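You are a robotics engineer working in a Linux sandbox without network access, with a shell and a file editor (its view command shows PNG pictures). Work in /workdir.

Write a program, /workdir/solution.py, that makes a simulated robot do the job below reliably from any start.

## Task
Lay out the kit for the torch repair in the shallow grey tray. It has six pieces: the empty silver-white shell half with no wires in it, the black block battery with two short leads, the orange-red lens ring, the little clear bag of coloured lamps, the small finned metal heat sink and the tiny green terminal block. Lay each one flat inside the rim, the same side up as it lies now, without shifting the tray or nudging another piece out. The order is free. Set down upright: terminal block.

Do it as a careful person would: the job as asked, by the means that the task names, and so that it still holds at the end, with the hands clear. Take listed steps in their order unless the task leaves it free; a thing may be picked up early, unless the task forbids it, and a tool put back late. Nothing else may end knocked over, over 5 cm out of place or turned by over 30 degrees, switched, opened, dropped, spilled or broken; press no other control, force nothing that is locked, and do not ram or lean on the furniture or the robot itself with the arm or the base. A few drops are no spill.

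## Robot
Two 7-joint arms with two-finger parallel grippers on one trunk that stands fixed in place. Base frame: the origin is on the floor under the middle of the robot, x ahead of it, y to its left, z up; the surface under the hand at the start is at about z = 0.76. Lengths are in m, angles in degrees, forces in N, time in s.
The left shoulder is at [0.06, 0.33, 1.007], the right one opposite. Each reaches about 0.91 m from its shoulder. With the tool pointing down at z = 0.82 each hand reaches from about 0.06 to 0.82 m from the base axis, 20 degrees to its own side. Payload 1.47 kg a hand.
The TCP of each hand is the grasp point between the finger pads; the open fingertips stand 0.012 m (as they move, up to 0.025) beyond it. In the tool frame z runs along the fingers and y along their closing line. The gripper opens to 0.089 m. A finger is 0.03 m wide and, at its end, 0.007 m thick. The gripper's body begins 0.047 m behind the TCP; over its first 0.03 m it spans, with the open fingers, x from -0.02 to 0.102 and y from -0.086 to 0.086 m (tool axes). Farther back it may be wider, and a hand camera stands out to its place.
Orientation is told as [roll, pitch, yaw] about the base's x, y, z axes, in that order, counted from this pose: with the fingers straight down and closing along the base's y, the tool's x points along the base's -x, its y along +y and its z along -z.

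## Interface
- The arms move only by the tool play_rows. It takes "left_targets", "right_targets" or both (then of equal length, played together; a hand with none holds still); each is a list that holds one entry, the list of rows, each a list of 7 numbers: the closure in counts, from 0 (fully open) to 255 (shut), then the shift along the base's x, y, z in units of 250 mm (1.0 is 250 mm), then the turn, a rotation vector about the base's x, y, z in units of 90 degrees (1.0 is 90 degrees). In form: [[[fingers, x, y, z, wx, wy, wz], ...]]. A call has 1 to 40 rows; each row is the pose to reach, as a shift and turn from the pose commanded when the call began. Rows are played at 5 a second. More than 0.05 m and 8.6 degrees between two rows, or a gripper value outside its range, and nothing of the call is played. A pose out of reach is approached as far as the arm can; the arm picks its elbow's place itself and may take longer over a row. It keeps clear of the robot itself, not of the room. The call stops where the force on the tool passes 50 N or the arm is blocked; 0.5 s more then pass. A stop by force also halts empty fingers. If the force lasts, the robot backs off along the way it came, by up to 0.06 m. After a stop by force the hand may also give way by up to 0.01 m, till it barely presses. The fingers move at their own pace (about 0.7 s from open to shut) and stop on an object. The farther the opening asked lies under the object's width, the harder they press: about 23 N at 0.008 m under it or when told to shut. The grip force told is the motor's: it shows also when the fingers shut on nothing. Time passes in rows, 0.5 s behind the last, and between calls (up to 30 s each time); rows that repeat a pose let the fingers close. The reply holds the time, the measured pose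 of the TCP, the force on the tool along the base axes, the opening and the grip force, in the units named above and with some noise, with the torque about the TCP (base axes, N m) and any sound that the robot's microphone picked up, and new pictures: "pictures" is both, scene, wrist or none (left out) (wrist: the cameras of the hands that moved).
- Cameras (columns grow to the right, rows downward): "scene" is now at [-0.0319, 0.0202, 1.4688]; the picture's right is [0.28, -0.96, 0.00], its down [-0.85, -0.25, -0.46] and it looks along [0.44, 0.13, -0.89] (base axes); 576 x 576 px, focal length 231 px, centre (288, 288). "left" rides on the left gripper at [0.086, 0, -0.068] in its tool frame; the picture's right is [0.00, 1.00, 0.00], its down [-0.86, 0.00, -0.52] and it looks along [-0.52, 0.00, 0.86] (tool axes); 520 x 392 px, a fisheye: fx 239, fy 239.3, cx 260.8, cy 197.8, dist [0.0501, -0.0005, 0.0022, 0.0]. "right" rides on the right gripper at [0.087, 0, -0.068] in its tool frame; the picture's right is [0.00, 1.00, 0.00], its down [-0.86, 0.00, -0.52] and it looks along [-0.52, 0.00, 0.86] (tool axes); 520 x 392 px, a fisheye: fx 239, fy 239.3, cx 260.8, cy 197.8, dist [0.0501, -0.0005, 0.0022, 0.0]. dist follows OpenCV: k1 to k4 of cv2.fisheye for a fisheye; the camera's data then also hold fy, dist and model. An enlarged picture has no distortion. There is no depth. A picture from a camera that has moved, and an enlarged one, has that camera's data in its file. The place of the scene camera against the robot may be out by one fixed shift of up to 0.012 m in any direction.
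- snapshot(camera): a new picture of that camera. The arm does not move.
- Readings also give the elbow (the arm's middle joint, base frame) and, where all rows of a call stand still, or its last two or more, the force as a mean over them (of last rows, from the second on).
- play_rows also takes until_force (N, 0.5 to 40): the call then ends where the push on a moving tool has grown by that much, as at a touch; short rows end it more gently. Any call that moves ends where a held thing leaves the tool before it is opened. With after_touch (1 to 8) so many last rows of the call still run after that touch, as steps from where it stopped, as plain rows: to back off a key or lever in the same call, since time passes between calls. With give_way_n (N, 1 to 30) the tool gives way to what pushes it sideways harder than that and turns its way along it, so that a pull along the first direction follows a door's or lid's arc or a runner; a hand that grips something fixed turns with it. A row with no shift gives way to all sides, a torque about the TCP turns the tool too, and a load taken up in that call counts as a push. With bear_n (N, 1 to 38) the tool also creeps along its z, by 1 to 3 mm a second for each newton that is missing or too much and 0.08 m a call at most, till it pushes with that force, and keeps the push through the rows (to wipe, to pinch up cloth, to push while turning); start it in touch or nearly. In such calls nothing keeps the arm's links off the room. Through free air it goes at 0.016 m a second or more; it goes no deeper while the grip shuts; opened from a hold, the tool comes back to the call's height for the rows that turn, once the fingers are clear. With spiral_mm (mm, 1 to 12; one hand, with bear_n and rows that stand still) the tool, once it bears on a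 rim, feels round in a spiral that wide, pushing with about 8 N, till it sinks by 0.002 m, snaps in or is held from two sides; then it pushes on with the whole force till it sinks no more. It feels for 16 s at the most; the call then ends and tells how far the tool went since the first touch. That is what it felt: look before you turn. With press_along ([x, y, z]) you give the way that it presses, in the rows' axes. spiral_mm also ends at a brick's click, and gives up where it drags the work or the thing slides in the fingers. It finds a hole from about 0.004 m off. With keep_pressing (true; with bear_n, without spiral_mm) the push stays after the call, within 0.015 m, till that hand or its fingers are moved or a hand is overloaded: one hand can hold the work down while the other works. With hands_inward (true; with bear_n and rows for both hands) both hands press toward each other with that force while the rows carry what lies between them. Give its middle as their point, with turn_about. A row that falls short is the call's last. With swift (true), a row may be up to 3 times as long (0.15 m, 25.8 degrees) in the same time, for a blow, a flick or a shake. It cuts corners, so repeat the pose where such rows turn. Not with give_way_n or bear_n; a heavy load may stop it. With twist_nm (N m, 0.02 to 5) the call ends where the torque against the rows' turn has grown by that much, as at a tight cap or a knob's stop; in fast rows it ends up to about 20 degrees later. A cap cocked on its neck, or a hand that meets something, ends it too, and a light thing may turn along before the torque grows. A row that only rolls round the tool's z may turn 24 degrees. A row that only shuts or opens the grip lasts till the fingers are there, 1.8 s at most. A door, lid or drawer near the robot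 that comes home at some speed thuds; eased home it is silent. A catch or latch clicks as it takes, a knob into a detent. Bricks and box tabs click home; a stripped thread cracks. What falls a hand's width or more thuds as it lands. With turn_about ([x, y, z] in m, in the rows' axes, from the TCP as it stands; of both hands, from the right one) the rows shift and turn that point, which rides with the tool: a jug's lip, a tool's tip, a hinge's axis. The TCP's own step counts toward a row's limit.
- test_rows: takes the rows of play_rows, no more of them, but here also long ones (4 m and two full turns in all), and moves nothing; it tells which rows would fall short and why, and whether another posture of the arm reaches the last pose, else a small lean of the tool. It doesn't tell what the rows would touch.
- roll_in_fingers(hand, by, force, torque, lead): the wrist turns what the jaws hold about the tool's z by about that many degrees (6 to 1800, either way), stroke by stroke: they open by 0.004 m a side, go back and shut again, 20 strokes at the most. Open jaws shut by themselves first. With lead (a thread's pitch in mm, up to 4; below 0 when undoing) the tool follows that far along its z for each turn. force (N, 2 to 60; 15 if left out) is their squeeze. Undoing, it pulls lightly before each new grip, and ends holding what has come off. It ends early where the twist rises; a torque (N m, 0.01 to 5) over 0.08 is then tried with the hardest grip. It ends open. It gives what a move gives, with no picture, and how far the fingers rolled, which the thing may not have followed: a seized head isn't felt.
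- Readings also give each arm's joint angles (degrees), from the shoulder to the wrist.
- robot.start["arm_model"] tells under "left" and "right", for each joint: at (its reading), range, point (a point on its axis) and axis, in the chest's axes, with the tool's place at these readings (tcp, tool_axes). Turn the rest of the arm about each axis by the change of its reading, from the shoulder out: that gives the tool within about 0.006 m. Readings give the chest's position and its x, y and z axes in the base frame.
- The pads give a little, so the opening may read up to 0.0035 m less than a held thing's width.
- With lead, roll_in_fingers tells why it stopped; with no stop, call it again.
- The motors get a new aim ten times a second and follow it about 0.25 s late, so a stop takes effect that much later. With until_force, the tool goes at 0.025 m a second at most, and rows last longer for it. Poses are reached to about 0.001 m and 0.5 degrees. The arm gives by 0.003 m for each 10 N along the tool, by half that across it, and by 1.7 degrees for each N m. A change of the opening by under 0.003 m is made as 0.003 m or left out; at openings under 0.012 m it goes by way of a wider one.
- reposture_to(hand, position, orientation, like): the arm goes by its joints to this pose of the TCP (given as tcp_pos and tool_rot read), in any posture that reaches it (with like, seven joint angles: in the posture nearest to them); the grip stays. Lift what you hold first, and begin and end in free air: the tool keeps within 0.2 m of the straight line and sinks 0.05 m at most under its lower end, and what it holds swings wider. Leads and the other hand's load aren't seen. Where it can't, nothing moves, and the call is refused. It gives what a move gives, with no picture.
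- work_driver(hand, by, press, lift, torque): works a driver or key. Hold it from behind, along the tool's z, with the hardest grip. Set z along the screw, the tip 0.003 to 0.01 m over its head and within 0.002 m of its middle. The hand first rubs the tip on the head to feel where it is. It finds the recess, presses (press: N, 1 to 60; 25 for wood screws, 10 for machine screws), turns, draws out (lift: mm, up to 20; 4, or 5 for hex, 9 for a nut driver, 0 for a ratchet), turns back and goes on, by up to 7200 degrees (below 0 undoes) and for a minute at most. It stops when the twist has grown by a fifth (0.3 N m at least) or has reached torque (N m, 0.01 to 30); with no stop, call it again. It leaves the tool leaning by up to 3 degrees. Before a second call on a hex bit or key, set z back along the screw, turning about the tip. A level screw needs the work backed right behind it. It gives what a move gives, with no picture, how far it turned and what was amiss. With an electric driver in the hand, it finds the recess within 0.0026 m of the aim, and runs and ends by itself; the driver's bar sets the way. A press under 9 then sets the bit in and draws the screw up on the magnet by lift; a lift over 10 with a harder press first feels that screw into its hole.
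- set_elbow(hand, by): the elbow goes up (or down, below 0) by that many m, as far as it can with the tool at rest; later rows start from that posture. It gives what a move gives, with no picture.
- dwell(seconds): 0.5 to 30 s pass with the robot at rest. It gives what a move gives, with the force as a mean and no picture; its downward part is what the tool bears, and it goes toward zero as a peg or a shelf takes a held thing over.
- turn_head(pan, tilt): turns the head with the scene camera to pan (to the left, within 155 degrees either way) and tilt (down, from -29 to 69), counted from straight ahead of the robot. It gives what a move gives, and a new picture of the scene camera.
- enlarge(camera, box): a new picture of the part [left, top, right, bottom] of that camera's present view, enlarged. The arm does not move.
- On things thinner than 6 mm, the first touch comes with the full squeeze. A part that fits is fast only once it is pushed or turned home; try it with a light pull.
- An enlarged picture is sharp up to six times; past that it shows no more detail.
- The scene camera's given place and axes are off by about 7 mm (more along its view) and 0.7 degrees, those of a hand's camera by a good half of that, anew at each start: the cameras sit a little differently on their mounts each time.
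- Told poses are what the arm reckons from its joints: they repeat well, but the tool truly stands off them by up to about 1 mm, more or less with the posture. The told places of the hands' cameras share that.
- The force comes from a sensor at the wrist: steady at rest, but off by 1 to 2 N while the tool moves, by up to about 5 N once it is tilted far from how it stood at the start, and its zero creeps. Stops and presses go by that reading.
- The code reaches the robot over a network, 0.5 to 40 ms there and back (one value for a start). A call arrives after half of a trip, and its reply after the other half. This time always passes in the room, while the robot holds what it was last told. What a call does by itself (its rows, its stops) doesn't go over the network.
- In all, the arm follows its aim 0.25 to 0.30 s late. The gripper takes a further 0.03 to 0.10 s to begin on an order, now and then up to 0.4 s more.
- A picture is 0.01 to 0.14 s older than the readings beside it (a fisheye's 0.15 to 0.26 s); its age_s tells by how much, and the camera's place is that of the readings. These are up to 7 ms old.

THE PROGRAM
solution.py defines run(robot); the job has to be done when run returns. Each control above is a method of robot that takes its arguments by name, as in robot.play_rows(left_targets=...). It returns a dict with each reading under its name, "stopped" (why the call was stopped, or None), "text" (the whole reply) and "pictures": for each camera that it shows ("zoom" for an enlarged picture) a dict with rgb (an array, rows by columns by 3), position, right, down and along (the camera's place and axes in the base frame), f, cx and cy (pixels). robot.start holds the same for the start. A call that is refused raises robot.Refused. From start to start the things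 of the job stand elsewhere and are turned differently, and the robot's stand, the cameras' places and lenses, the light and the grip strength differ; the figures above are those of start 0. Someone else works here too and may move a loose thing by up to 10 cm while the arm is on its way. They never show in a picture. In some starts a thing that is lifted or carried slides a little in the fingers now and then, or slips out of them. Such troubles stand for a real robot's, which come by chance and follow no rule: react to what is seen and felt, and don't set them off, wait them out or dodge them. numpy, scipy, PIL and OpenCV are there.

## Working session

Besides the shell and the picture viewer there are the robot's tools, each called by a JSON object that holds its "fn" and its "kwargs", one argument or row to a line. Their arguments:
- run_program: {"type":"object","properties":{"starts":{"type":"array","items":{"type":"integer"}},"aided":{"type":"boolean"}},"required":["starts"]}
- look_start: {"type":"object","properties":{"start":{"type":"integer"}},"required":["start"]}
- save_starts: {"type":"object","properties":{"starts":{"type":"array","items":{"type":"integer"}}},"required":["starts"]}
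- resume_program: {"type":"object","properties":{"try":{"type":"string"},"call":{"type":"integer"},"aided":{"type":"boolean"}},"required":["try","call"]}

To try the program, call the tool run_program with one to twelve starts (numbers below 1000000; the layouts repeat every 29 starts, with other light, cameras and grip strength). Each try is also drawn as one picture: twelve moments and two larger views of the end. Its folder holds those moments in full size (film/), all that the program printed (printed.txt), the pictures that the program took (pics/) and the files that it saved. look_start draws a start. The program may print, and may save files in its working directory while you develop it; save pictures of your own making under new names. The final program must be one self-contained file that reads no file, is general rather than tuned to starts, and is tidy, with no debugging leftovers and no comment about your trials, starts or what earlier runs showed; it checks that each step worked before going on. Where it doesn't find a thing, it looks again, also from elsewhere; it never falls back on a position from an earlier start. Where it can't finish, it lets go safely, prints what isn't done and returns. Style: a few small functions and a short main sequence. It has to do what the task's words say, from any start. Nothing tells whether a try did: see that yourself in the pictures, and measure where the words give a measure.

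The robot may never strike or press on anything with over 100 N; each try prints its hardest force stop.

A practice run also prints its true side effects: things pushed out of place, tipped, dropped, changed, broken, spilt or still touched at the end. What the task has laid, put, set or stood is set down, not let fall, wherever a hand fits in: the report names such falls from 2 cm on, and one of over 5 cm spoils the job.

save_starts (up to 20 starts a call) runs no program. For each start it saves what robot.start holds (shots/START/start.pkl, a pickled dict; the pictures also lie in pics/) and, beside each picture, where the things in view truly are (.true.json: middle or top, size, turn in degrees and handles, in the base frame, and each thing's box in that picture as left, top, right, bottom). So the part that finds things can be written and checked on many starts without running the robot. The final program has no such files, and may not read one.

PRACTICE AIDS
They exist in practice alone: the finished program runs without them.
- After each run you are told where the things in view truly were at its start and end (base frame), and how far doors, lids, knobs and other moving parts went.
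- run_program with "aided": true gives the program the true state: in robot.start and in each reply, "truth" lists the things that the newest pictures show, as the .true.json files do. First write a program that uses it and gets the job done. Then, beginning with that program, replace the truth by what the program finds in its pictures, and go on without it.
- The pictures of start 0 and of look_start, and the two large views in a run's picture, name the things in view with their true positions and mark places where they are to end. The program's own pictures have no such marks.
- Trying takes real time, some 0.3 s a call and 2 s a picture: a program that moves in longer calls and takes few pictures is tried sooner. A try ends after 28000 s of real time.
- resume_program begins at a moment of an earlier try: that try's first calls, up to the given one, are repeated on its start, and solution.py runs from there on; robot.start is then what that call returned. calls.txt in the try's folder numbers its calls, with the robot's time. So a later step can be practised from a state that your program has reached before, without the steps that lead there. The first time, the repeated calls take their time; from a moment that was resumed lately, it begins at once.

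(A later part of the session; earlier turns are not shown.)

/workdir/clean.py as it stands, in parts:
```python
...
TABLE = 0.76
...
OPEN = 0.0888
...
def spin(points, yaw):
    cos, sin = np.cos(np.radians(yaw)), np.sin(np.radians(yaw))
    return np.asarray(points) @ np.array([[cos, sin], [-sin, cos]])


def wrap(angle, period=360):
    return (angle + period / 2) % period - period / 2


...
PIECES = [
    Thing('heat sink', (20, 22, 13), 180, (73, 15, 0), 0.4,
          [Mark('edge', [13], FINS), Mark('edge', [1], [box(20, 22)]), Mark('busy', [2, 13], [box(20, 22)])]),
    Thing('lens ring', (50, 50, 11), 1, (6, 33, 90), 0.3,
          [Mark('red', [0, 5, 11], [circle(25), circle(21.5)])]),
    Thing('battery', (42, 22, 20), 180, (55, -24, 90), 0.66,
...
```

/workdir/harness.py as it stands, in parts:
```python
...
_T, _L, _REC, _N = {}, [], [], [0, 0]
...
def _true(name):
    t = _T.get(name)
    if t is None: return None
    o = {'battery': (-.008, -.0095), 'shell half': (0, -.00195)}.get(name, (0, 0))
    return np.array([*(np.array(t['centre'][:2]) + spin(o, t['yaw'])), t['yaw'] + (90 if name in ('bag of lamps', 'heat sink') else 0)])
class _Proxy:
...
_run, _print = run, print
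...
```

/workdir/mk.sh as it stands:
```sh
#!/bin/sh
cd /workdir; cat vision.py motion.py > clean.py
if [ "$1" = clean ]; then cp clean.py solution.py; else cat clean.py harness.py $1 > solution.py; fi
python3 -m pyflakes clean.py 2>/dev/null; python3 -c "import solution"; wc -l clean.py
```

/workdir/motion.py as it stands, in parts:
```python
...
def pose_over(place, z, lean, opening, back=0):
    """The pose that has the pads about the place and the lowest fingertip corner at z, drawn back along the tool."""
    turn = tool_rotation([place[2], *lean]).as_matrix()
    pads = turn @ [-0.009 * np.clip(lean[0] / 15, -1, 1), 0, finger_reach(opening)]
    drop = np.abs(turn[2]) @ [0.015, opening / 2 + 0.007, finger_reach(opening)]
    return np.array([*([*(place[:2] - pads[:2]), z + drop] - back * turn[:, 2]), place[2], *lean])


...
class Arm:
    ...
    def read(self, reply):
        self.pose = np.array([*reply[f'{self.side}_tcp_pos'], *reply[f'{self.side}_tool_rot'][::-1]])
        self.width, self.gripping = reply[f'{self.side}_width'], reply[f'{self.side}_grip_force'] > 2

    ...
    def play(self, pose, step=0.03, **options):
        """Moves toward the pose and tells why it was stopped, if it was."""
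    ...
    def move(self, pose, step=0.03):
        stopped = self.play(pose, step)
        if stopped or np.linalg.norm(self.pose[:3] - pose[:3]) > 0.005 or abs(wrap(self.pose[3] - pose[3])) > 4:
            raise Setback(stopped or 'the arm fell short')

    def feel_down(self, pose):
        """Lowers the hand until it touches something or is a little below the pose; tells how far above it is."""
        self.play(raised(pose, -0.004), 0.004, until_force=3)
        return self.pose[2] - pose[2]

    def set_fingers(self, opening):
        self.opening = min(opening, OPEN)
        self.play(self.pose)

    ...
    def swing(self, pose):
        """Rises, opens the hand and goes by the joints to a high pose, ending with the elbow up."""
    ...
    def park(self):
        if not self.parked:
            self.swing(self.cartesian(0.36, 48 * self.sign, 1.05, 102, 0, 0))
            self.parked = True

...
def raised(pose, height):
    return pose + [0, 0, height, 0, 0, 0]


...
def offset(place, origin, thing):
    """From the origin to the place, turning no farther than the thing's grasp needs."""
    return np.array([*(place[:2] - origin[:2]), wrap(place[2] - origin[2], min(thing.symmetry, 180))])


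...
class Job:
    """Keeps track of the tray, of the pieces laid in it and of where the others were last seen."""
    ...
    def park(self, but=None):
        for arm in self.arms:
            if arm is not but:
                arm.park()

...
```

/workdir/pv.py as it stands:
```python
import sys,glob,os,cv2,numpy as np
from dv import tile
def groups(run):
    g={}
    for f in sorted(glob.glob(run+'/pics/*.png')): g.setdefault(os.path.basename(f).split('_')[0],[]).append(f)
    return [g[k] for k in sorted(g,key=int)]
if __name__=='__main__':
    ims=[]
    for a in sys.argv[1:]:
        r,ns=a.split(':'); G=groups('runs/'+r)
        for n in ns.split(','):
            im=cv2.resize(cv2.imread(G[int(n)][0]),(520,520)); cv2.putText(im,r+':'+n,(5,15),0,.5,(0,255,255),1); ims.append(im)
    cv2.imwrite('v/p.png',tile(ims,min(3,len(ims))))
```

View /workdir/v/p.png

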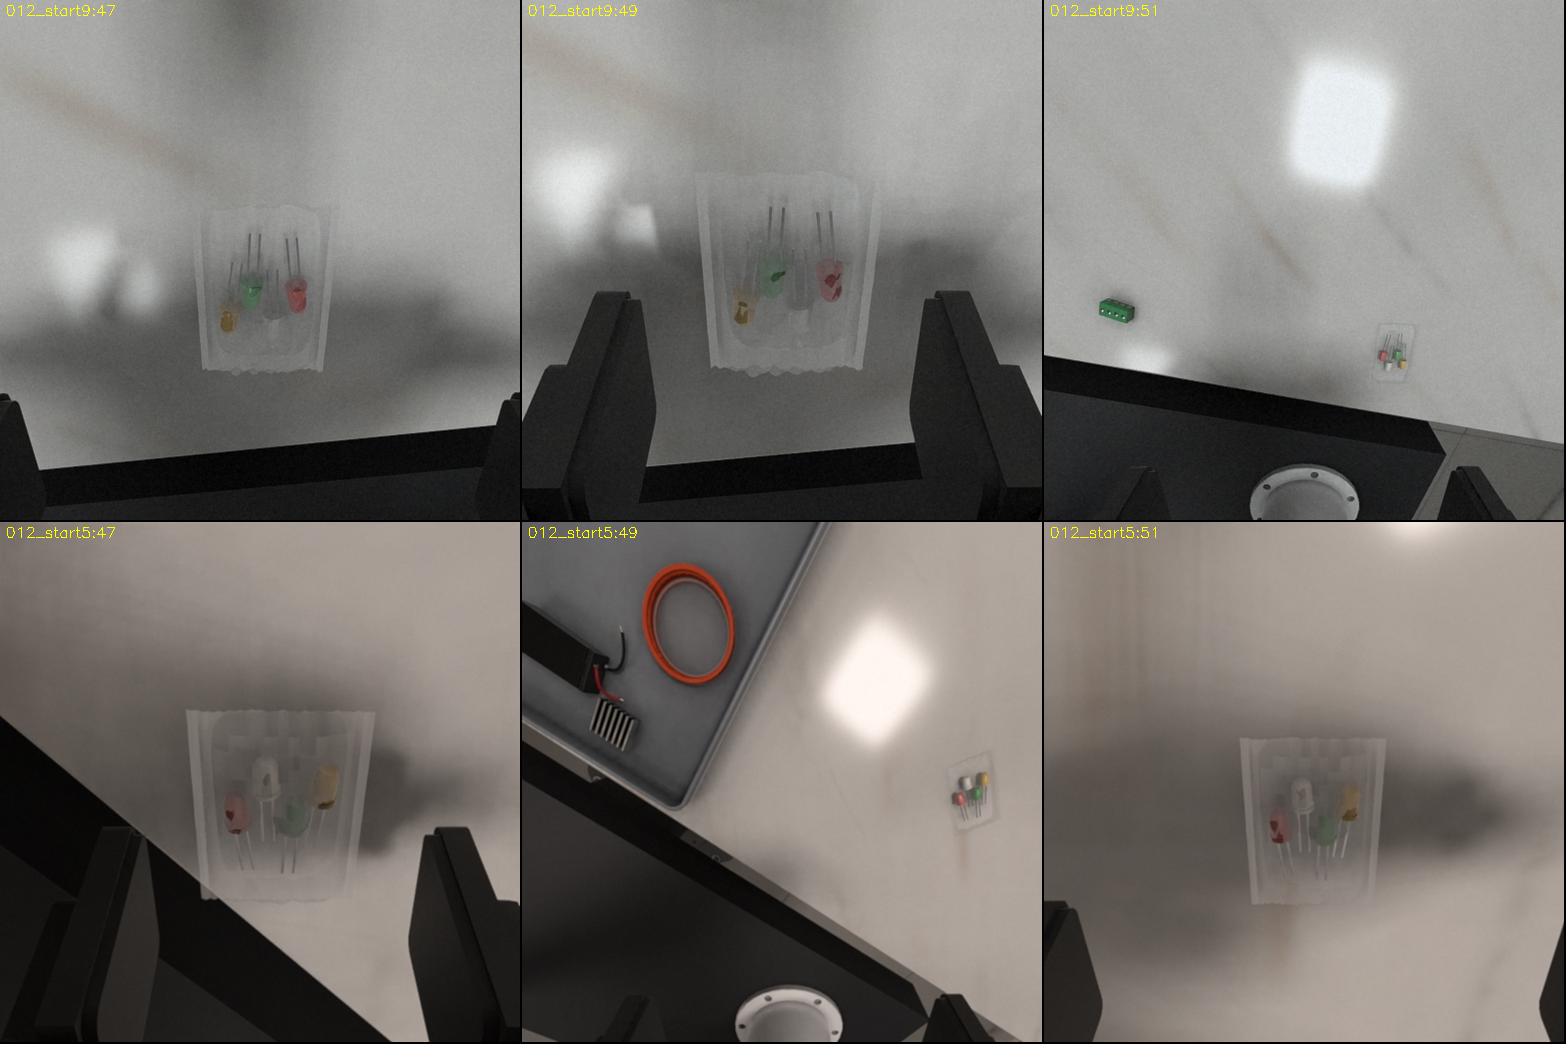

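```bash
cd /workdir && for f in $(grep -l -E 'shut:small.*w 0.02(5|6)' runs/00[789]*/printed.txt); do echo $f; grep -B3 -A9 'shut:small' $f | sed -E 's/err \[[^]]*\]//; s/\[-?[0-9.]+(, -?[0-9.]+){6}\]//' | cut -c1-170; done; grep -h -A1 'shut:small' runs/00[789]*/printed.txt | grep TRUTH | cut -c24-80 | head -8
```

```text
runs/008_start4/printed.txt
  TRUTH small parts bag [0.265, -0.361, 0.766] -52.0 0 [0.76, 0.772] in tray [0.0099 0.4622] tray [0.283, 0.101, 0.772] 179.0
    right down [   0.248    -0.271     0.7803 -143.        0.    ]  w 0.0482 0.1 [0.2, 0.3, 1.2]  el 1.125 64.1 stopped in row 6 (right hand): the force on the tool chang
    right back [   0.248    -0.271     0.7859 -143.        0.    ]  w 0.0482 0.0 [0.3, 0.1, 0.0]  el 1.1259 64.8  []
    right shut:small parts bag [   0.248    -0.271     0.7858 -143.       -0.2   ]  w 0.0263 0.0 [0.6, -0.1, -0.2]  el 1.1251 65.6  []
  TRUTH small parts bag [0.265, -0.361, 0.766] -52.0 0 [0.76, 0.772] in tray [0.0099 0.4622] tray [0.283, 0.101, 0.772] 179.0
    right lift:small parts bag [   0.248    -0.271     0.8213 -143.        0.    ]  w 0.0263 0.0 [0.4, 0.0, -0.3]  el 1.1079 66.8  []
  TRUTH small parts bag [0.265, -0.361, 0.766] -52.0 0 [0.76, 0.772] in tray [0.0099 0.4622] tray [0.283, 0.101, 0.772] 179.0
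    right carry [  0.2236   0.135    0.8213 -91.       0.    ]  w 0.0263 0.0 [0.6, -0.2, 0.0]  el 1.2671 70.7  []
  TRUTH small parts bag [0.265, -0.361, 0.766] -52.0 0 [0.76, 0.772] in tray [0.0099 0.4622] tray [0.283, 0.101, 0.772] 179.0
    right set [  0.2236   0.135    0.7853 -91.       0.    ]  w 0.0263 0.1 [0.3, 0.4, 0.3]  el 1.256 73.4 stopped in row 9 (right hand): the force on the tool changed by 
    right open [  0.2242   0.1354   0.7892 -91.2      0.    ]  w 0.0353 0.0 [0.1, 0.0, -0.3]  el 1.2559 74.7  []
    right up [  0.2241   0.1354   0.8243 -90.7      0.    ]  w 0.0353 0.1 [0.6, 0.2, 0.2]  el 1.2688 75.9  []
    right up [  0.224    0.1347   0.8646 -90.7      0.1   ]  w 0.0889 0.0 [0.3, 0.0, -0.2]  el 1.2802 77.5  []
runs/008_start5/printed.txt
  TRUTH small parts bag [0.278, -0.251, 0.766] -36.0 0 [0.76, 0.772] in tray [-0.0466 -0.2072] tray [0.321, -0.043, 0.772] 1.0
    left down [  0.242   -0.199    0.7803 233.       0.    ]  w 0.0484 0.2 [0.4, 0.1, 0.6]  el 1.154 80.9 stopped in row 6 (left hand): the force on the tool changed by a
    left back [  0.242  -0.199   0.786 233.      0.   ]  w 0.0484 0.0 [0.0, 0.1, -0.1]  el 1.154 81.7  []
    left shut:small parts bag [  0.2427  -0.1989   0.7856 233.3      0.2   ]  w 0.0257 0.1 [0.2, 0.2, 0.3]  el 1.1531 83.0  []
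  TRUTH small parts bag [0.297, -0.278, 0.766] -38.0 0 [0.76, 0.772] in tray [-0.0281 -0.2345] tray [0.321, -0.043, 0.772] 1.0
    left lift:small parts bag [  0.242   -0.199    0.8213 233.       0.    ]  w 0.0257 0.1 [0.0, -0.1, -0.2]  el 1.169 84.3  []
  TRUTH small parts bag [0.297, -0.278, 0.766] -38.0 0 [0.76, 0.772] in tray [-0.0281 -0.2345] tray [0.321, -0.043, 0.772] 1.0
    left carry [  0.3816  -0.0749   0.8213 271.       0.    ]  w 0.0257 0.0 [-0.3, 0.0, -0.1]  el 1.171 86.3  []
  TRUTH small parts bag [0.297, -0.278, 0.766] -38.0 0 [0.76, 0.772] in tray [-0.0281 -0.2345] tray [0.321, -0.043, 0.772] 1.0
    left set [  0.3816  -0.0749   0.7853 271.       0.    ]  w 0.0257 0.1 [0.2, -0.1, 0.5]  el 1.1569 89.0 stopped in row 9 (left hand): the force on the tool changed by 
    left open [  0.3819  -0.0753   0.7894 270.9      0.1   ]  w 0.0343 0.0 [0.0, 0.0, 0.1]  el 1.1569 89.9  []
    left up [  0.3818  -0.0753   0.8243 270.9      0.1   ]  w 0.0343 0.1 [-0.4, 0.0, -0.2]  el 1.1711 91.1  []
    left up [  0.3813  -0.0758   0.8647 270.9      0.1   ]  w 0.0889 0.0 [-0.2, -0.1, -0.2]  el 1.184 92.1  []
 [0.245, -0.23, 0.766] -59.0 0 [0.76, 0.772] in tray [-0.
 [0.478, -0.303, 0.766] -139.0 0 [0.76, 0.772] in tray [-
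 [0.408, -0.306, 0.766] -61.0 0 [0.76, 0.772] in tray [-0
 [0.265, -0.361, 0.766] -52.0 0 [0.76, 0.772] in tray [0.
 [0.297, -0.278, 0.766] -38.0 0 [0.76, 0.772] in tray [-0
 [0.392, -0.247, 0.766] 35.0 0 [0.76, 0.772] in tray [-0.
 [0.414, -0.104, 0.766] 35.0 0 [0.76, 0.772] in tray [-0.
 [0.279, -0.287, 0.766] 81.0 0 [0.76, 0.772] in tray [-0.
```

```bash
cd /workdir && sed -n '135,141p' runs/012_start9/calls.txt | cut -c1-150; cat > x1.py <<'EOF'

def run(robot):
    np.set_printoptions(suppress=True)
    robot=_Proxy(robot)
    arm=Arm.__new__(Arm); arm.robot,arm.side,arm.sign=robot,'right',-1; arm.shoulder=np.array([.06,-.33]); arm.read(robot.start); arm.opening=.048; arm.camera_error=np.zeros(3)
    def show(tag):
        r=robot.dwell(seconds=.5); robot.snapshot(camera='right'); robot.enlarge(camera='right',box=[190,170,330,310])
        _print(tag,arm.pose.round(4),r['right_width'],r['right_grip_force'],r['right_contact_force'],{k:_T['bag of lamps'][k] for k in('centre','yaw','tilt','foot_top_z')})
    show('pre')
    for w in (.026,.022,.018):
        arm.set_fingers(w); show(w)
    arm.play(raised(arm.pose,.02),.012); show('up')
EOF
./mk.sh x1.py
```

```text
135 163.2 s play_rows
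136 163.9 s play_rows
137 165.1 s play_rows
138 166.5 s play_rows
139 167.9 s play_rows
140 169.3 s play_rows
141 170.7 s reposture_to
557 clean.py
```

{"fn": "resume_program", "kwargs": {
  "try": "012_start9",
  "call": 137,
  "aided": true
}}

```text
start 9: the program ran to its end; ended at 174 s after 19 calls; force stops 1, the hardest at 50 N; side effects: none; picture: runs/013_start9/film.png
truly, at the start (base frame, m): lens ring middle [0.73, 0.037, 0.765], turned -90.0 degrees; parts tray top [0.339, 0.061, 0.764], turned 121.0 degrees; upper torch shell middle [0.302, 0.466, 0.771], turned -98.0 degrees; torch battery middle [0.391, -0.221, 0.77], turned 91.0 degrees; small parts bag middle [0.279, -0.287, 0.766], turned 81.0 degrees; used heat sink middle [0.47, -0.122, 0.766], turned -15.0 degrees; terminal block middle [0.263, -0.146, 0.766], turned 81.0 degrees; block battery middle [0.505, -0.279, 0.768], turned 82.0 degrees; stylus middle [0.52, -0.101, 0.764], turned 75.0 degrees; circuit board middle [0.605, -0.195, 0.767], turned -84.0 degrees; parts tray middle [0.339, 0.061, 0.772], turned 121.0 degrees; glass fuse middle [0.506, -0.36, 0.763], turned -75.0 degrees; red probe middle [0.562, -0.316, 0.765], turned 90.0 degrees; volume knob middle [0.558, 0.314, 0.771], turned to 70.0 degrees (shut 0.0, open 270.0); phone middle [0.601, 0.236, 0.764], turned -78.0 degrees; bass knob middle [0.554, 0.333, 0.771], turned to -0.0 degrees (shut -135.0, open 135.0)
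truly, at the end (base frame, m): lens ring middle [0.369, 0.073, 0.769], turned -55.0 degrees; parts tray top [0.339, 0.061, 0.764], turned 121.0 degrees; upper torch shell middle [0.302, 0.466, 0.771], turned -98.0 degrees; torch battery middle [0.345, -0.008, 0.774], turned -149.0 degrees; small parts bag middle [0.28, -0.286, 0.766], turned 82.0 degrees; used heat sink middle [0.389, 0.009, 0.77], turned 32.0 degrees; terminal block middle [0.263, -0.146, 0.766], turned 81.0 degrees; block battery middle [0.505, -0.279, 0.768], turned 82.0 degrees; glass fuse middle [0.506, -0.36, 0.763], turned -75.0 degrees; red probe middle [0.562, -0.316, 0.765], turned 90.0 degrees; stylus middle [0.52, -0.101, 0.764], turned 75.0 degrees; black probe middle [0.612, -0.316, 0.766], turned 90.0 degrees; circuit board middle [0.605, -0.195, 0.767], turned -84.0 degrees; torch tail cap middle [0.57, 0.52, 0.844], turned -90.0 degrees; red probe lead middle [0.557, -0.498, 0.766]; parts tray middle [0.339, 0.061, 0.772], turned 121.0 degrees
truly, parts that move: volume knob turns from 0 (shut) to 270 (open) degrees: 70 at the start, 70 to 70 on the way, 70 at the end; bass knob turns from -135 (shut) to 135 (open) degrees: -0 at the start, -0 to -0 on the way, -0 at the end; pocket torch switch slides from 0 (shut) to 6 (open) mm: -0 at the start, -0 to -0 on the way, -0 at the end; cell tester sliding contact slides from 0 (shut) to 12 (open) mm: 0 at the start, 0 to 0 on the way, 0 at the end; red clip jaw turns from 0 (shut) to 14 (open) degrees: -0 at the start, -0 to -0 on the way, -0 at the end; small black clip jaw turns from 0 (shut) to 14 (open) degrees: -0 at the start, -0 to -0 on the way, -0 at the end; large black clip jaw turns from 0 (shut) to 14 (open) degrees: -0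 at the start, -0 to -0 on the way, -0 at the end
pre [  0.2815  -0.2853   0.7915 171.6     -4.5      0.3   ] 0.0271 1.9 [-1.1, 0.1, 6.8] {'centre': [0.281, -0.286, 0.766], 'yaw': 82.0, 'tilt': 1, 'foot_top_z': [0.759, 0.772]}
0.026 [  0.2809  -0.2851   0.7933 171.6     -4.6      0.3   ] 0.0271 2.8 [-0.6, 0.2, 6.2] {'centre': [0.281, -0.286, 0.766], 'yaw': 82.0, 'tilt': 2, 'foot_top_z': [0.759, 0.772]}
0.022 [  0.2808  -0.2857   0.7931 171.6     -4.4      0.3   ] 0.026 12.6 [0.1, -1.1, 4.7] {'centre': [0.281, -0.286, 0.766], 'yaw': 82.0, 'tilt': 0, 'foot_top_z': [0.76, 0.772]}
0.018 [  0.2807  -0.2854   0.7936 171.7     -4.3      0.4   ] 0.0244 18.0 [-0.8, -0.1, 7.9] {'centre': [0.281, -0.286, 0.766], 'yaw': 82.0, 'tilt': 1, 'foot_top_z': [0.76, 0.772]}
up [  0.2791  -0.2857   0.8108 171.6     -4.5      0.3   ] 0.0173 0.1 [0.1, 0.2, 0.1] {'centre': [0.28, -0.286, 0.766], 'yaw': 82.0, 'tilt': 0, 'foot_top_z': [0.76, 0.772]}
```

```bash
cd /workdir && ls runs/013_start9/pics | grep png | head -20; cat runs/013_start9/calls.txt | tail -22 | head -5; python3 pv.py 013_start9:1,5,7
```

```text
164_right.png
165_zoom.png
168_right.png
169_zoom.png
172_right.png
173_zoom.png
176_right.png
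177_zoom.png
181_right.png
182_zoom.png
135 162.1 s play_rows
136 162.9 s play_rows
137 164.3 s play_rows
138 165.3 s dwell
139 165.3 s snapshot
```

View /workdir/v/p.png

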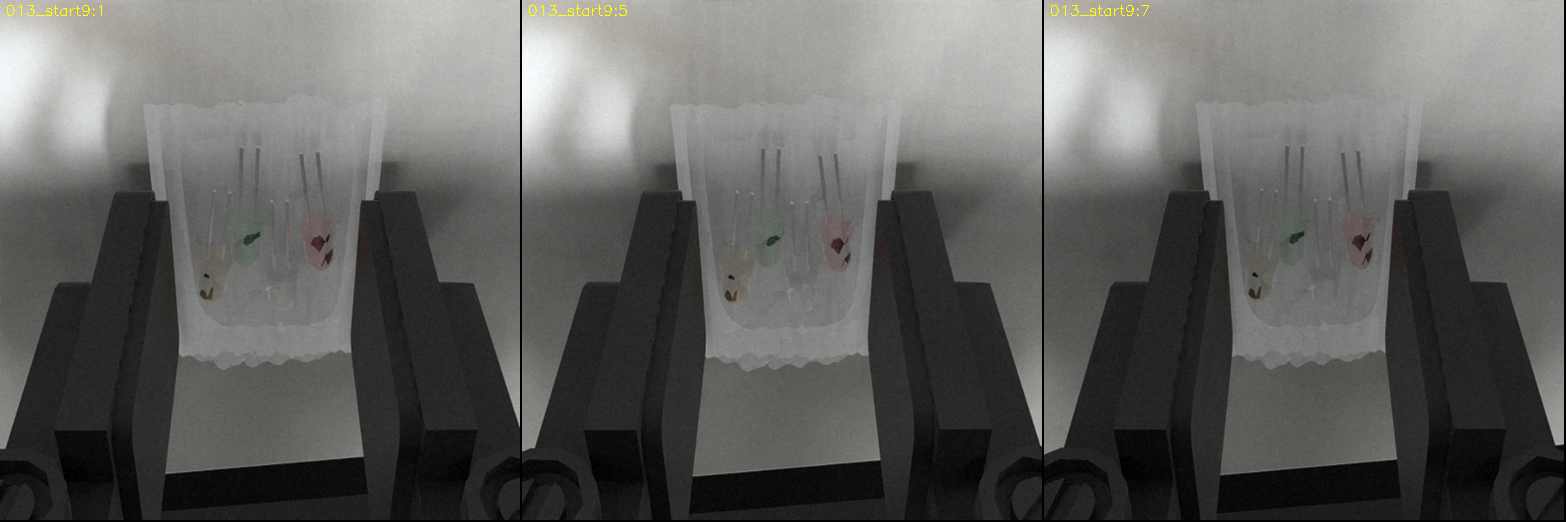

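```bash
cd /workdir && cat > x1.py <<'EOF'

def run(robot):
    np.set_printoptions(suppress=True)
    robot=_Proxy(robot); job=Job(robot); job.park(); arm=job.arms[1]; B=PIECES[3]
    robot.turn_head(pan=0,tilt=58)
    def truth():
        robot.snapshot(camera='right'); return _true(B.name)
    p=_true(B.name); p[2]=wrap(p[2]-180,180)+180
    arm.swing(pose_over(p,TABLE,(0,0),OPEN,back=.18)); arm.move(pose_over(p,TABLE+.048,(0,0),OPEN)); arm.set_fingers(.048)
    out=[]
    for pitch,h,dx in [(0,.001,0),(0,0,0),(0,.002,0),(0,.003,0),(0,.004,0),(-5,.001,0),(-5,0,0),(5,.001,0),(-10,.001,0),(-10,0,0),(15,.001,0),(0,.001,.008),(0,.001,-.008),(-5,.001,0)]:
        q=truth(); p=p+offset(q,p,B); lean=(pitch,0); g=p+[*spin([dx,0],p[2]),0]
        arm.move(pose_over(g,TABLE+.02,lean,.048))
        gap=arm.feel_down(pose_over(g,TABLE,lean,.048))
        arm.move(pose_over(g,TABLE+gap+h,lean,.034)); z=arm.pose[2]
        arm.set_fingers(.026); r=robot.dwell(seconds=.5); truth(); t=dict(_T[B.name])
        arm.play(raised(arm.pose,.012),.012); r2=robot.dwell(seconds=.5); truth(); u=_T[B.name]
        out.append(f"pitch {pitch} h {h} dx {dx} gap {gap:.4f} z {z:.4f} | {r['right_width']} {r['right_grip_force']} fz {r['right_contact_force'][2]} tilt {t['tilt']} {t['foot_top_z']} | {r2['right_width']} {r2['right_grip_force']} tilt {u['tilt']} {u['foot_top_z']}")
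        arm.feel_down(raised(arm.pose,-.012)); arm.play(raised(arm.pose,.002)); arm.set_fingers(.048); arm.play(raised(arm.pose,.02))
    _print('\n'.join(out))
EOF
./mk.sh x1.py
```

```text
557 clean.py
```

{"fn": "run_program", "kwargs": {
  "starts": [9],
  "aided": true
}}

```text
start 9: the program ran to its end; ended at 190 s after 202 calls; force stops 0; side effects: led bag tipped; picture: runs/014_start9/film.png
truly, at the start (base frame, m): lens ring middle [0.73, 0.037, 0.765], turned -90.0 degrees; parts tray top [0.339, 0.061, 0.764], turned 121.0 degrees; upper torch shell middle [0.302, 0.466, 0.771], turned -98.0 degrees; torch battery middle [0.391, -0.221, 0.77], turned 91.0 degrees; small parts bag middle [0.279, -0.287, 0.766], turned 81.0 degrees; used heat sink middle [0.47, -0.122, 0.766], turned -15.0 degrees; terminal block middle [0.263, -0.146, 0.766], turned 81.0 degrees; block battery middle [0.505, -0.279, 0.768], turned 82.0 degrees; stylus middle [0.52, -0.101, 0.764], turned 75.0 degrees; circuit board middle [0.605, -0.195, 0.767], turned -84.0 degrees; parts tray middle [0.339, 0.061, 0.772], turned 121.0 degrees; glass fuse middle [0.506, -0.36, 0.763], turned -75.0 degrees; red probe middle [0.562, -0.316, 0.765], turned 90.0 degrees; volume knob middle [0.558, 0.314, 0.771], turned to 70.0 degrees (shut 0.0, open 270.0); phone middle [0.601, 0.236, 0.764], turned -78.0 degrees; bass knob middle [0.554, 0.333, 0.771], turned to -0.0 degrees (shut -135.0, open 135.0)
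truly, at the end (base frame, m): lens ring middle [0.73, 0.037, 0.765], turned -90.0 degrees; parts tray top [0.339, 0.061, 0.764], turned 121.0 degrees; upper torch shell middle [0.302, 0.466, 0.771], turned -98.0 degrees; torch battery middle [0.391, -0.221, 0.77], turned 91.0 degrees; small parts bag middle [0.26, -0.277, 0.766], turned -100.0 degrees; used heat sink middle [0.47, -0.122, 0.766], turned -15.0 degrees; terminal block middle [0.263, -0.146, 0.766], turned 81.0 degrees; block battery middle [0.505, -0.279, 0.768], turned 82.0 degrees; glass fuse middle [0.506, -0.36, 0.763], turned -75.0 degrees; red probe middle [0.562, -0.316, 0.765], turned 90.0 degrees; stylus middle [0.52, -0.101, 0.764], turned 75.0 degrees; torch tail cap middle [0.57, 0.52, 0.844], turned -90.0 degrees; parts tray middle [0.339, 0.061, 0.772], turned 121.0 degrees; circuit board middle [0.605, -0.195, 0.767], turned -84.0 degrees; black probe middle [0.612, -0.316, 0.766], turned 90.0 degrees; pocket torch switch middle [0.555, 0.52, 0.802], slid to -0.0 (shut 0.0, open 0.006)
truly, parts that move: volume knob turns from 0 (shut) to 270 (open) degrees: 70 at the start, 70 to 70 on the way, 70 at the end; bass knob turns from -135 (shut) to 135 (open) degrees: -0 at the start, -0 to -0 on the way, -0 at the end; pocket torch switch slides from 0 (shut) to 6 (open) mm: -0 at the start, -0 to -0 on the way, -0 at the end; cell tester sliding contact slides from 0 (shut) to 12 (open) mm: 0 at the start, 0 to 0 on the way, 0 at the end
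pitch 0 h 0.001 dx 0 gap -0.0002 z 0.7856 | 0.03 10.1 fz 0.1 tilt 0 [0.76, 0.772] | 0.03 10.0 tilt 0 [0.772, 0.784]
pitch 0 h 0 dx 0 gap -0.0001 z 0.7852 | 0.0295 10.0 fz 0.0 tilt 0 [0.76, 0.772] | 0.0295 10.3 tilt 0 [0.772, 0.784]
pitch 0 h 0.002 dx 0 gap 0.0001 z 0.7864 | 0.03 9.8 fz -0.2 tilt 0 [0.76, 0.772] | 0.03 10.1 tilt 0 [0.772, 0.784]
pitch 0 h 0.003 dx 0 gap -0.0001 z 0.7874 | 0.03 9.8 fz -0.1 tilt 0 [0.76, 0.772] | 0.03 10.0 tilt 0 [0.772, 0.784]
pitch 0 h 0.004 dx 0 gap -0.0002 z 0.7883 | 0.0283 4.8 fz 4.6 tilt 18 [0.759, 0.78] | 0.026 0.2 tilt 0 [0.76, 0.772]
pitch -5 h 0.001 dx 0 gap -0.0002 z 0.7869 | 0.026 0.2 fz 0.0 tilt 136 [0.757, 0.789] | 0.026 0.1 tilt 135 [0.756, 0.789]
pitch -5 h 0 dx 0 gap -0.0001 z 0.7856 | 0.03 10.0 fz -0.1 tilt 180 [0.76, 0.772] | 0.03 9.8 tilt 180 [0.771, 0.783]
pitch 5 h 0.001 dx 0 gap -0.0002 z 0.7867 | 0.03 10.1 fz 0.1 tilt 180 [0.76, 0.772] | 0.03 10.3 tilt 180 [0.772, 0.785]
pitch -10 h 0.001 dx 0 gap -0.0001 z 0.7874 | 0.03 9.9 fz -0.1 tilt 180 [0.76, 0.772] | 0.03 10.4 tilt 180 [0.772, 0.784]
pitch -10 h 0 dx 0 gap -0.0000 z 0.7867 | 0.03 9.8 fz 3.6 tilt 178 [0.76, 0.773] | 0.03 10.1 tilt 178 [0.771, 0.784]
pitch 15 h 0.001 dx 0 gap 0.0162 z 0.8025 | 0.026 0.0 fz 0.2 tilt 180 [0.76, 0.772] | 0.026 0.1 tilt 180 [0.76, 0.772]
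pitch 0 h 0.001 dx 0.008 gap -0.0002 z 0.7856 | 0.0295 10.1 fz 0.2 tilt 180 [0.76, 0.772] | 0.0295 10.4 tilt 180 [0.772, 0.784]
pitch 0 h 0.001 dx -0.008 gap -0.0002 z 0.7852 | 0.03 10.7 fz 2.2 tilt 180 [0.76, 0.772] | 0.03 10.5 tilt 180 [0.771, 0.783]
pitch -5 h 0.001 dx 0 gap 0.0000 z 0.7867 | 0.03 10.4 fz -0.1 tilt 179 [0.76, 0.772] | 0.03 10.2 tilt 179 [0.772, 0.784]
```

```bash
cd /workdir && grep -B3 -A2 REFUSED runs/012_start9/log.txt | cut -c1-200; echo; grep -h 'LOC.*shell' runs/012_start{5,11,13}/log.txt | cut -c1-170; grep -h END runs/012_start{5,11}/log.txt | grep shell; echo; for s in 3 6; do grep -h 'LOC.*battery' runs/012_start$s/log.txt | cut -c1-90 | sed -n '5,12p'; done
```

```text
== FETCH lens ring tray [  0.338    0.0622 301.3556] err [-1.   1.2  0.4]
56 repo r 0  [0.6353, -0.011, 0.9361] [0.0, 28.7, -150.9] 0.0888 0.0 [0.0, -0.2, 0.4] [-10, 28, 44, 104, -36, 29, 24] 74.0 
   LOC pic27 lens ring 0.115 need 0.30 [('0.80', [-0.4, -1.2, 0.2]), ('0.11', [-18.2, -42.6, -0.2]), ('0.09', [-96.2, -119.0, 0.0])] 0.1s
60 reposture_to REFUSED it found no way there; nothing moved {'hand': 'right', 'position': [0.30088701828918896, -0.5975321371718619, 1.05], 'orientation': [0.0, 0.0, -150.0], 'like': [-48.0, -18, 0, 
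PRINT Setback with the lens ring: it found no way there; nothing moved
== FETCH lens ring tray [  0.338    0.0622 301.3556] err [-1.   1.2  0.4]

   LOC pic11 shell half [0.32 0.55] need 0.50 [('0.71', [-5.8, 21.0, 0.4]), ('0.51', [-605.2, -316.9, 75.2]), ('0.49', [-236.8, -285.4, -76.1])] 3.4s
   LOC pic57 shell half 0.115 need 0.56 [('0.66', [0.8, -1.1, 0.4]), ('0.42', [-110.6, 73.0, 58.3]), ('0.37', [-139.1, -10.0, 81.6])] 0.9s
   LOC pic59 shell half 0.02 need 0.50 [('0.68', [-0.4, -0.8, 0.4])] 0.4s
   LOC pic61 shell half 0.008 need 0.39 [('0.65', [-0.8, -0.7, 1.2])] 0.3s
   LOC pic63 shell half 0.01 need 0.31 [('0.67', [6.7, -0.7, -0.6])] 0.3s
   LOC pic77 shell half 0.01 need 0.31 [('0.71', [6.9, -3.2, -0.6])] 0.3s
   LOC pic11 shell half [0.32 0.55] need 0.50 [('0.72', [-1.3, 14.1, 0.4]), ('0.51', [31.2, -387.2, -41.9]), ('0.46', [-244.4, -622.4, -66.6])] 3.3s
   LOC pic51 shell half 0.115 need 0.56 [('0.68', [-2.0, -1.3, 2.0]), ('0.47', [-46.4, -116.1, 19.4]), ('0.33', [-71.1, 24.1, 16.3])] 0.9s
   LOC pic53 shell half 0.02 need 0.50 [('0.63', [-8.0, 1.1, -3.6])] 0.4s
   LOC pic55 shell half 0.008 need 0.39 [('0.57', [-3.1, 1.5, 0.4])] 0.3s
   LOC pic57 shell half 0.01 need 0.31 [('0.77', [-2.3, 2.8, -1.2])] 0.3s
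   LOC pic65 shell half 0.01 need 0.31 [('0.77', [-5.2, 0.3, -0.4])] 0.3s
   LOC pic11 shell half [0.32 0.55] need 0.50 [('0.51', [279.9, -409.5, 22.3]), ('0.49', [368.2, -757.0, -2.4]), ('0.46', [-25.9, -24.0, 0.8])] 3.5s
   LOC pic57 shell half 0.115 need 0.56 [('0.60', [309.6, -416.2, 23.9]), ('0.47', [358.5, -316.8, 38.2]), ('0.31', [256.2, -449.5, 56.5])] 0.8s
   LOC pic59 shell half 0.02 need 0.50 [('0.40', [317.9, -415.8, 27.8])] 0.3s
   LOC pic61 shell half 0.115 need 0.56 [('0.57', [311.1, -415.3, 20.7]), ('0.50', [365.6, -315.7, 38.2]), ('0.36', [437.2, -331.0, -8.6])] 0.9s
   LOC pic63 shell half 0.02 need 0.50 [('0.38', [318.7, -416.6, 25.5])] 0.4s
   LOC pic65 shell half 0.115 need 0.56 [('0.55', [311.5, -419.6, 32.6]), ('0.49', [366.3, -315.3, 38.2]), ('0.40', [442.5, -322.1, -24.0])] 0.9s
   LOC pic76 shell half [0.32 0.55] need 0.50 [('0.49', [371.2, -757.6, -3.2]), ('0.49', [280.6, -409.0, 22.3]), ('0.47', [-31.2, -23.7, 5.6])] 3.3s
   LOC pic78 shell half 0.115 need 0.56 [('0.62', [0.0, 8.8, 0.9]), ('0.39', [-54.1, -25.3, 80.4]), ('0.33', [-64.5, 94.3, 78.1])] 0.9s
   LOC pic80 shell half 0.02 need 0.50 [('0.56', [-0.8, 1.3, -0.7])] 0.4s
   LOC pic82 shell half 0.008 need 0.39 [('0.53', [0.9, 6.5, 4.9])] 0.3s
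   LOC pic86 shell half 0.115 need 0.56 [('0.64', [0.4, 9.4, 1.1]), ('0.40', [-54.3, -24.6, 81.4]), ('0.35', [-68.9, 93.7, 79.1])] 0.9s
   LOC pic88 shell half 0.02 need 0.50 [('0.56', [-1.0, 1.5, -1.2])] 0.4s
   LOC pic90 shell half 0.008 need 0.39 [('0.52', [1.4, 6.7, 5.1])] 0.3s
   LOC pic92 shell half 0.01 need 0.31 [('0.73', [-3.3, 0.0, -1.4])] 0.3s
   LOC pic100 shell half 0.01 need 0.31 [('0.83', [0.8, -1.5, 0.2])] 0.3s
END shell half [ 2.3 20.1 -6. ] tilt 0 [0.764, 0.787]
END shell half [ 0.1 -9.   1. ] tilt 0 [0.764, 0.787]

   LOC pic39 battery 0.115 need 0.66 [('0.97', [2.3, -0.2, 0.0]), ('0.08', [-79.0, -93.7, 
   LOC pic41 battery 0.02 need 0.59 [('0.89', [-0.1, 1.1, 0.0]), ('0.17', [-17.9, 2.4, -10
   LOC pic43 battery 0.008 need 0.46 [('0.87', [0.0, 1.2, 0.0])] 0.0s
   LOC pic45 battery 0.01 need 0.36 [('0.21', [-2.2, 1.0, 4.4])] 0.0s
   LOC pic47 battery 0.115 need 0.66 [('0.79', [-0.9, -1.0, 4.4]), ('0.26', [-18.6, 0.6, -
   LOC pic49 battery 0.02 need 0.59 [('0.75', [-3.3, 1.0, 2.0]), ('0.31', [-18.7, -3.6, 29
   LOC pic51 battery 0.008 need 0.46 [('0.77', [-2.6, 0.7, 2.0])] 0.0s
   LOC pic53 battery 0.01 need 0.36 [('0.15', [0.0, 0.6, 2.0])] 0.0s
   LOC pic41 battery 0.01 need 0.36 [('0.83', [1.1, -2.8, 0.3])] 0.0s
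   LOC pic49 battery 0.01 need 0.36 [('0.85', [1.1, -2.8, 0.3])] 0.0s
   LOC pic57 battery 0.01 need 0.36 [('0.27', [-0.9, -0.2, 0.3])] 0.0s
   LOC pic59 battery 0.115 need 0.66 [('0.77', [-3.1, -1.6, 0.3]), ('0.25', [-21.5, -1.5, 
   LOC pic61 battery 0.02 need 0.59 [('0.70', [-0.2, 0.4, 0.3]), ('0.37', [-18.4, -2.9, 23
   LOC pic63 battery 0.008 need 0.46 [('0.76', [-0.2, 0.4, 0.3])] 0.0s
   LOC pic65 battery 0.01 need 0.36 [('0.24', [-1.9, 0.3, 0.3])] 0.0s
   LOC pic67 battery 0.115 need 0.66 [('0.77', [-3.5, -0.4, 0.3]), ('0.26', [-21.4, -0.8, 
```

```bash
cd /workdir && grep -A16 'PLAN shell' runs/012_start5/log.txt | grep -v LOC | cut -c1-150 | head -14; grep -B7 -A5 'PRINT Something' runs/012_start13/log.txt | cut -c1-190; python3 pv.py 012_start3:45 012_start6:57 012_start5:63 012_start13:57,80 012_start11:53
```

```text
   PLAN shell half 24 left [  0.302   0.156 111.408] [  0.376  -0.038 451.592] (0, 0)
170 play l 5  [0.3007, 0.1567, 0.8195] [0.0, 0.1, 111.6] 0.0889 0.1 [0.3, 0.1, -0.3] [43, -18, -8, 163, -4, 35, -30] 199.3 
174 play l 1  [0.3013, 0.1568, 0.82] [-0.1, 0.2, 111.6] 0.0526 0.1 [0.2, 0.0, -0.1] [43, -18, -8, 163, -4, 35, -30] 202.0 
175 play l 2 F [0.3013, 0.1545, 0.8132] [-0.1, 0.2, 111.1] 0.0526 0.1 [0.0, 0.0, -0.4] [43, -16, -8, 163, -4, 33, -30] 203.0 
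179 play l 9 F [0.302, 0.1541, 0.7824] [0.0, 0.0, 111.6] 0.0526 0.1 [-0.1, -0.2, -0.3] [44, -9, -8, 164, -3, 26, -30] 207.0 stopped in row 9 (left han
180 play l 1  [0.302, 0.1553, 0.7855] [0.0, 0.0, 111.5] 0.0526 0.2 [-0.1, 0.0, -0.1] [43, -10, -8, 164, -3, 26, -30] 207.8 
181 play l 1  [0.3021, 0.1543, 0.7855] [0.0, 0.0, 111.5] 0.0386 27.6 [0.1, -0.1, -0.2] [44, -10, -8, 164, -3, 26, -30] 209.3 
182 play l 4  [0.3007, 0.1552, 0.8321] [0.0, 0.0, 111.5] 0.0386 27.4 [0.0, 0.1, -0.6] [43, -20, -7, 162, -4, 38, -30] 210.7 
183 play l 9  [0.3773, -0.0384, 0.832] [-0.2, 0.0, 91.1] 0.0386 27.9 [0.2, -0.5, -0.3] [50, 14, -1, 124, 0, 42, -40] 213.1 
184 play l 12 F [0.376, -0.0376, 0.7895] [0.1, -0.1, 91.7] 0.0386 27.9 [0.0, -0.3, 0.3] [49, 19, 0, 125, 0, 36, -39] 216.2 stopped in row 12 (left han
185 play l 1  [0.3759, -0.0375, 0.7895] [0.1, -0.2, 91.7] 0.046 0.3 [-0.2, -0.2, -0.3] [50, 19, 0, 125, 0, 36, -39] 217.2 
186 play l 4  [0.3754, -0.0369, 0.8297] [0.1, -0.2, 91.7] 0.046 0.0 [0.1, -0.3, -0.4] [49, 14, 0, 124, 0, 42, -39] 218.6 
187 play l 4  [0.3758, -0.0371, 0.9399] [0.1, -0.1, 91.7] 0.046 0.0 [0.1, -0.4, -0.4] [48, 4, 1, 116, 0, 59, -39] 219.9 
188 play l 1  [0.3756, -0.037, 0.9397] [0.1, -0.1, 91.7] 0.0885 0.0 [0.1, -0.2, -0.4] [48, 4, 1, 116, 0, 59, -39] 221.1 
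   LOC pic82 shell half 0.008 need 0.39 [('0.53', [0.9, 6.5, 4.9])] 0.3s
222 play l 9 F [0.2862, 0.4417, 0.7824] [0.1, 0.2, -169.4] 0.0528 0.4 [-0.6, -0.6, 1.4] [2, -22, -37, 172, -27, 29, 2] 241.8 stopped in row 9 (left hand): the force on the tool changed by as
223 play l 1  [0.287, 0.4405, 0.7853] [0.1, 0.2, -169.9] 0.0528 0.1 [-0.2, -0.5, 0.0] [2, -23, -36, 172, -27, 30, 2] 242.7 
224 play l 1  [0.2871, 0.4405, 0.7854] [0.1, 0.2, -169.9] 0.0389 28.0 [0.1, -0.5, -0.1] [2, -23, -36, 172, -27, 30, 2] 244.3 
225 play l 4  [0.2856, 0.4414, 0.8321] [0.0, -0.2, -169.9] 0.0389 28.0 [-0.1, -0.6, -0.5] [0, -35, -32, 169, -26, 45, 2] 245.7 
226 play l 21  [0.4586, 0.0834, 0.8321] [0.1, 0.0, 83.6] 0.0389 27.7 [-0.3, -0.6, -0.9] [50, 12, -19, 127, 6, 42, -69] 250.4 
227 play l 12 F [0.4595, 0.0841, 0.7996] [0.1, 0.1, 83.7] 0.0389 27.6 [-0.3, -0.7, -0.5] [49, 16, -18, 128, 8, 37, -71] 253.0 stopped in row 10 (left hand): the force on the tool changed by 
PRINT Something is in the way of the shell half in the tray; putting it back.
228 play l 3  [0.4586, 0.0835, 0.8328] [0.1, 0.0, 83.7] 0.0389 28.0 [-0.1, -0.4, -0.5] [50, 12, -18, 127, 6, 42, -69] 254.1 
229 play l 21  [0.2863, 0.4407, 0.832] [-0.5, 0.1, -170.0] 0.0389 27.3 [-0.2, -0.4, -0.1] [1, -36, -32, 169, -26, 45, 3] 258.9 
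230 play l 13 F [0.2861, 0.441, 0.7949] [0.0, 0.0, -169.6] 0.0389 27.9 [-0.5, -0.3, -0.4] [2, -26, -35, 171, -27, 34, 3] 261.6 stopped in row 11 (left hand): the force on the tool changed by
231 play l 1  [0.2863, 0.4411, 0.7949] [0.0, 0.0, -169.6] 0.046 0.0 [-0.2, -0.3, -0.3] [2, -26, -35, 171, -27, 34, 3] 262.6 
232 play l 4  [0.2856, 0.4413, 0.8354] [0.0, 0.0, -169.6] 0.046 0.0 [0.2, -0.6, -0.6] [0, -36, -32, 169, -26, 46, 3] 263.9 
```

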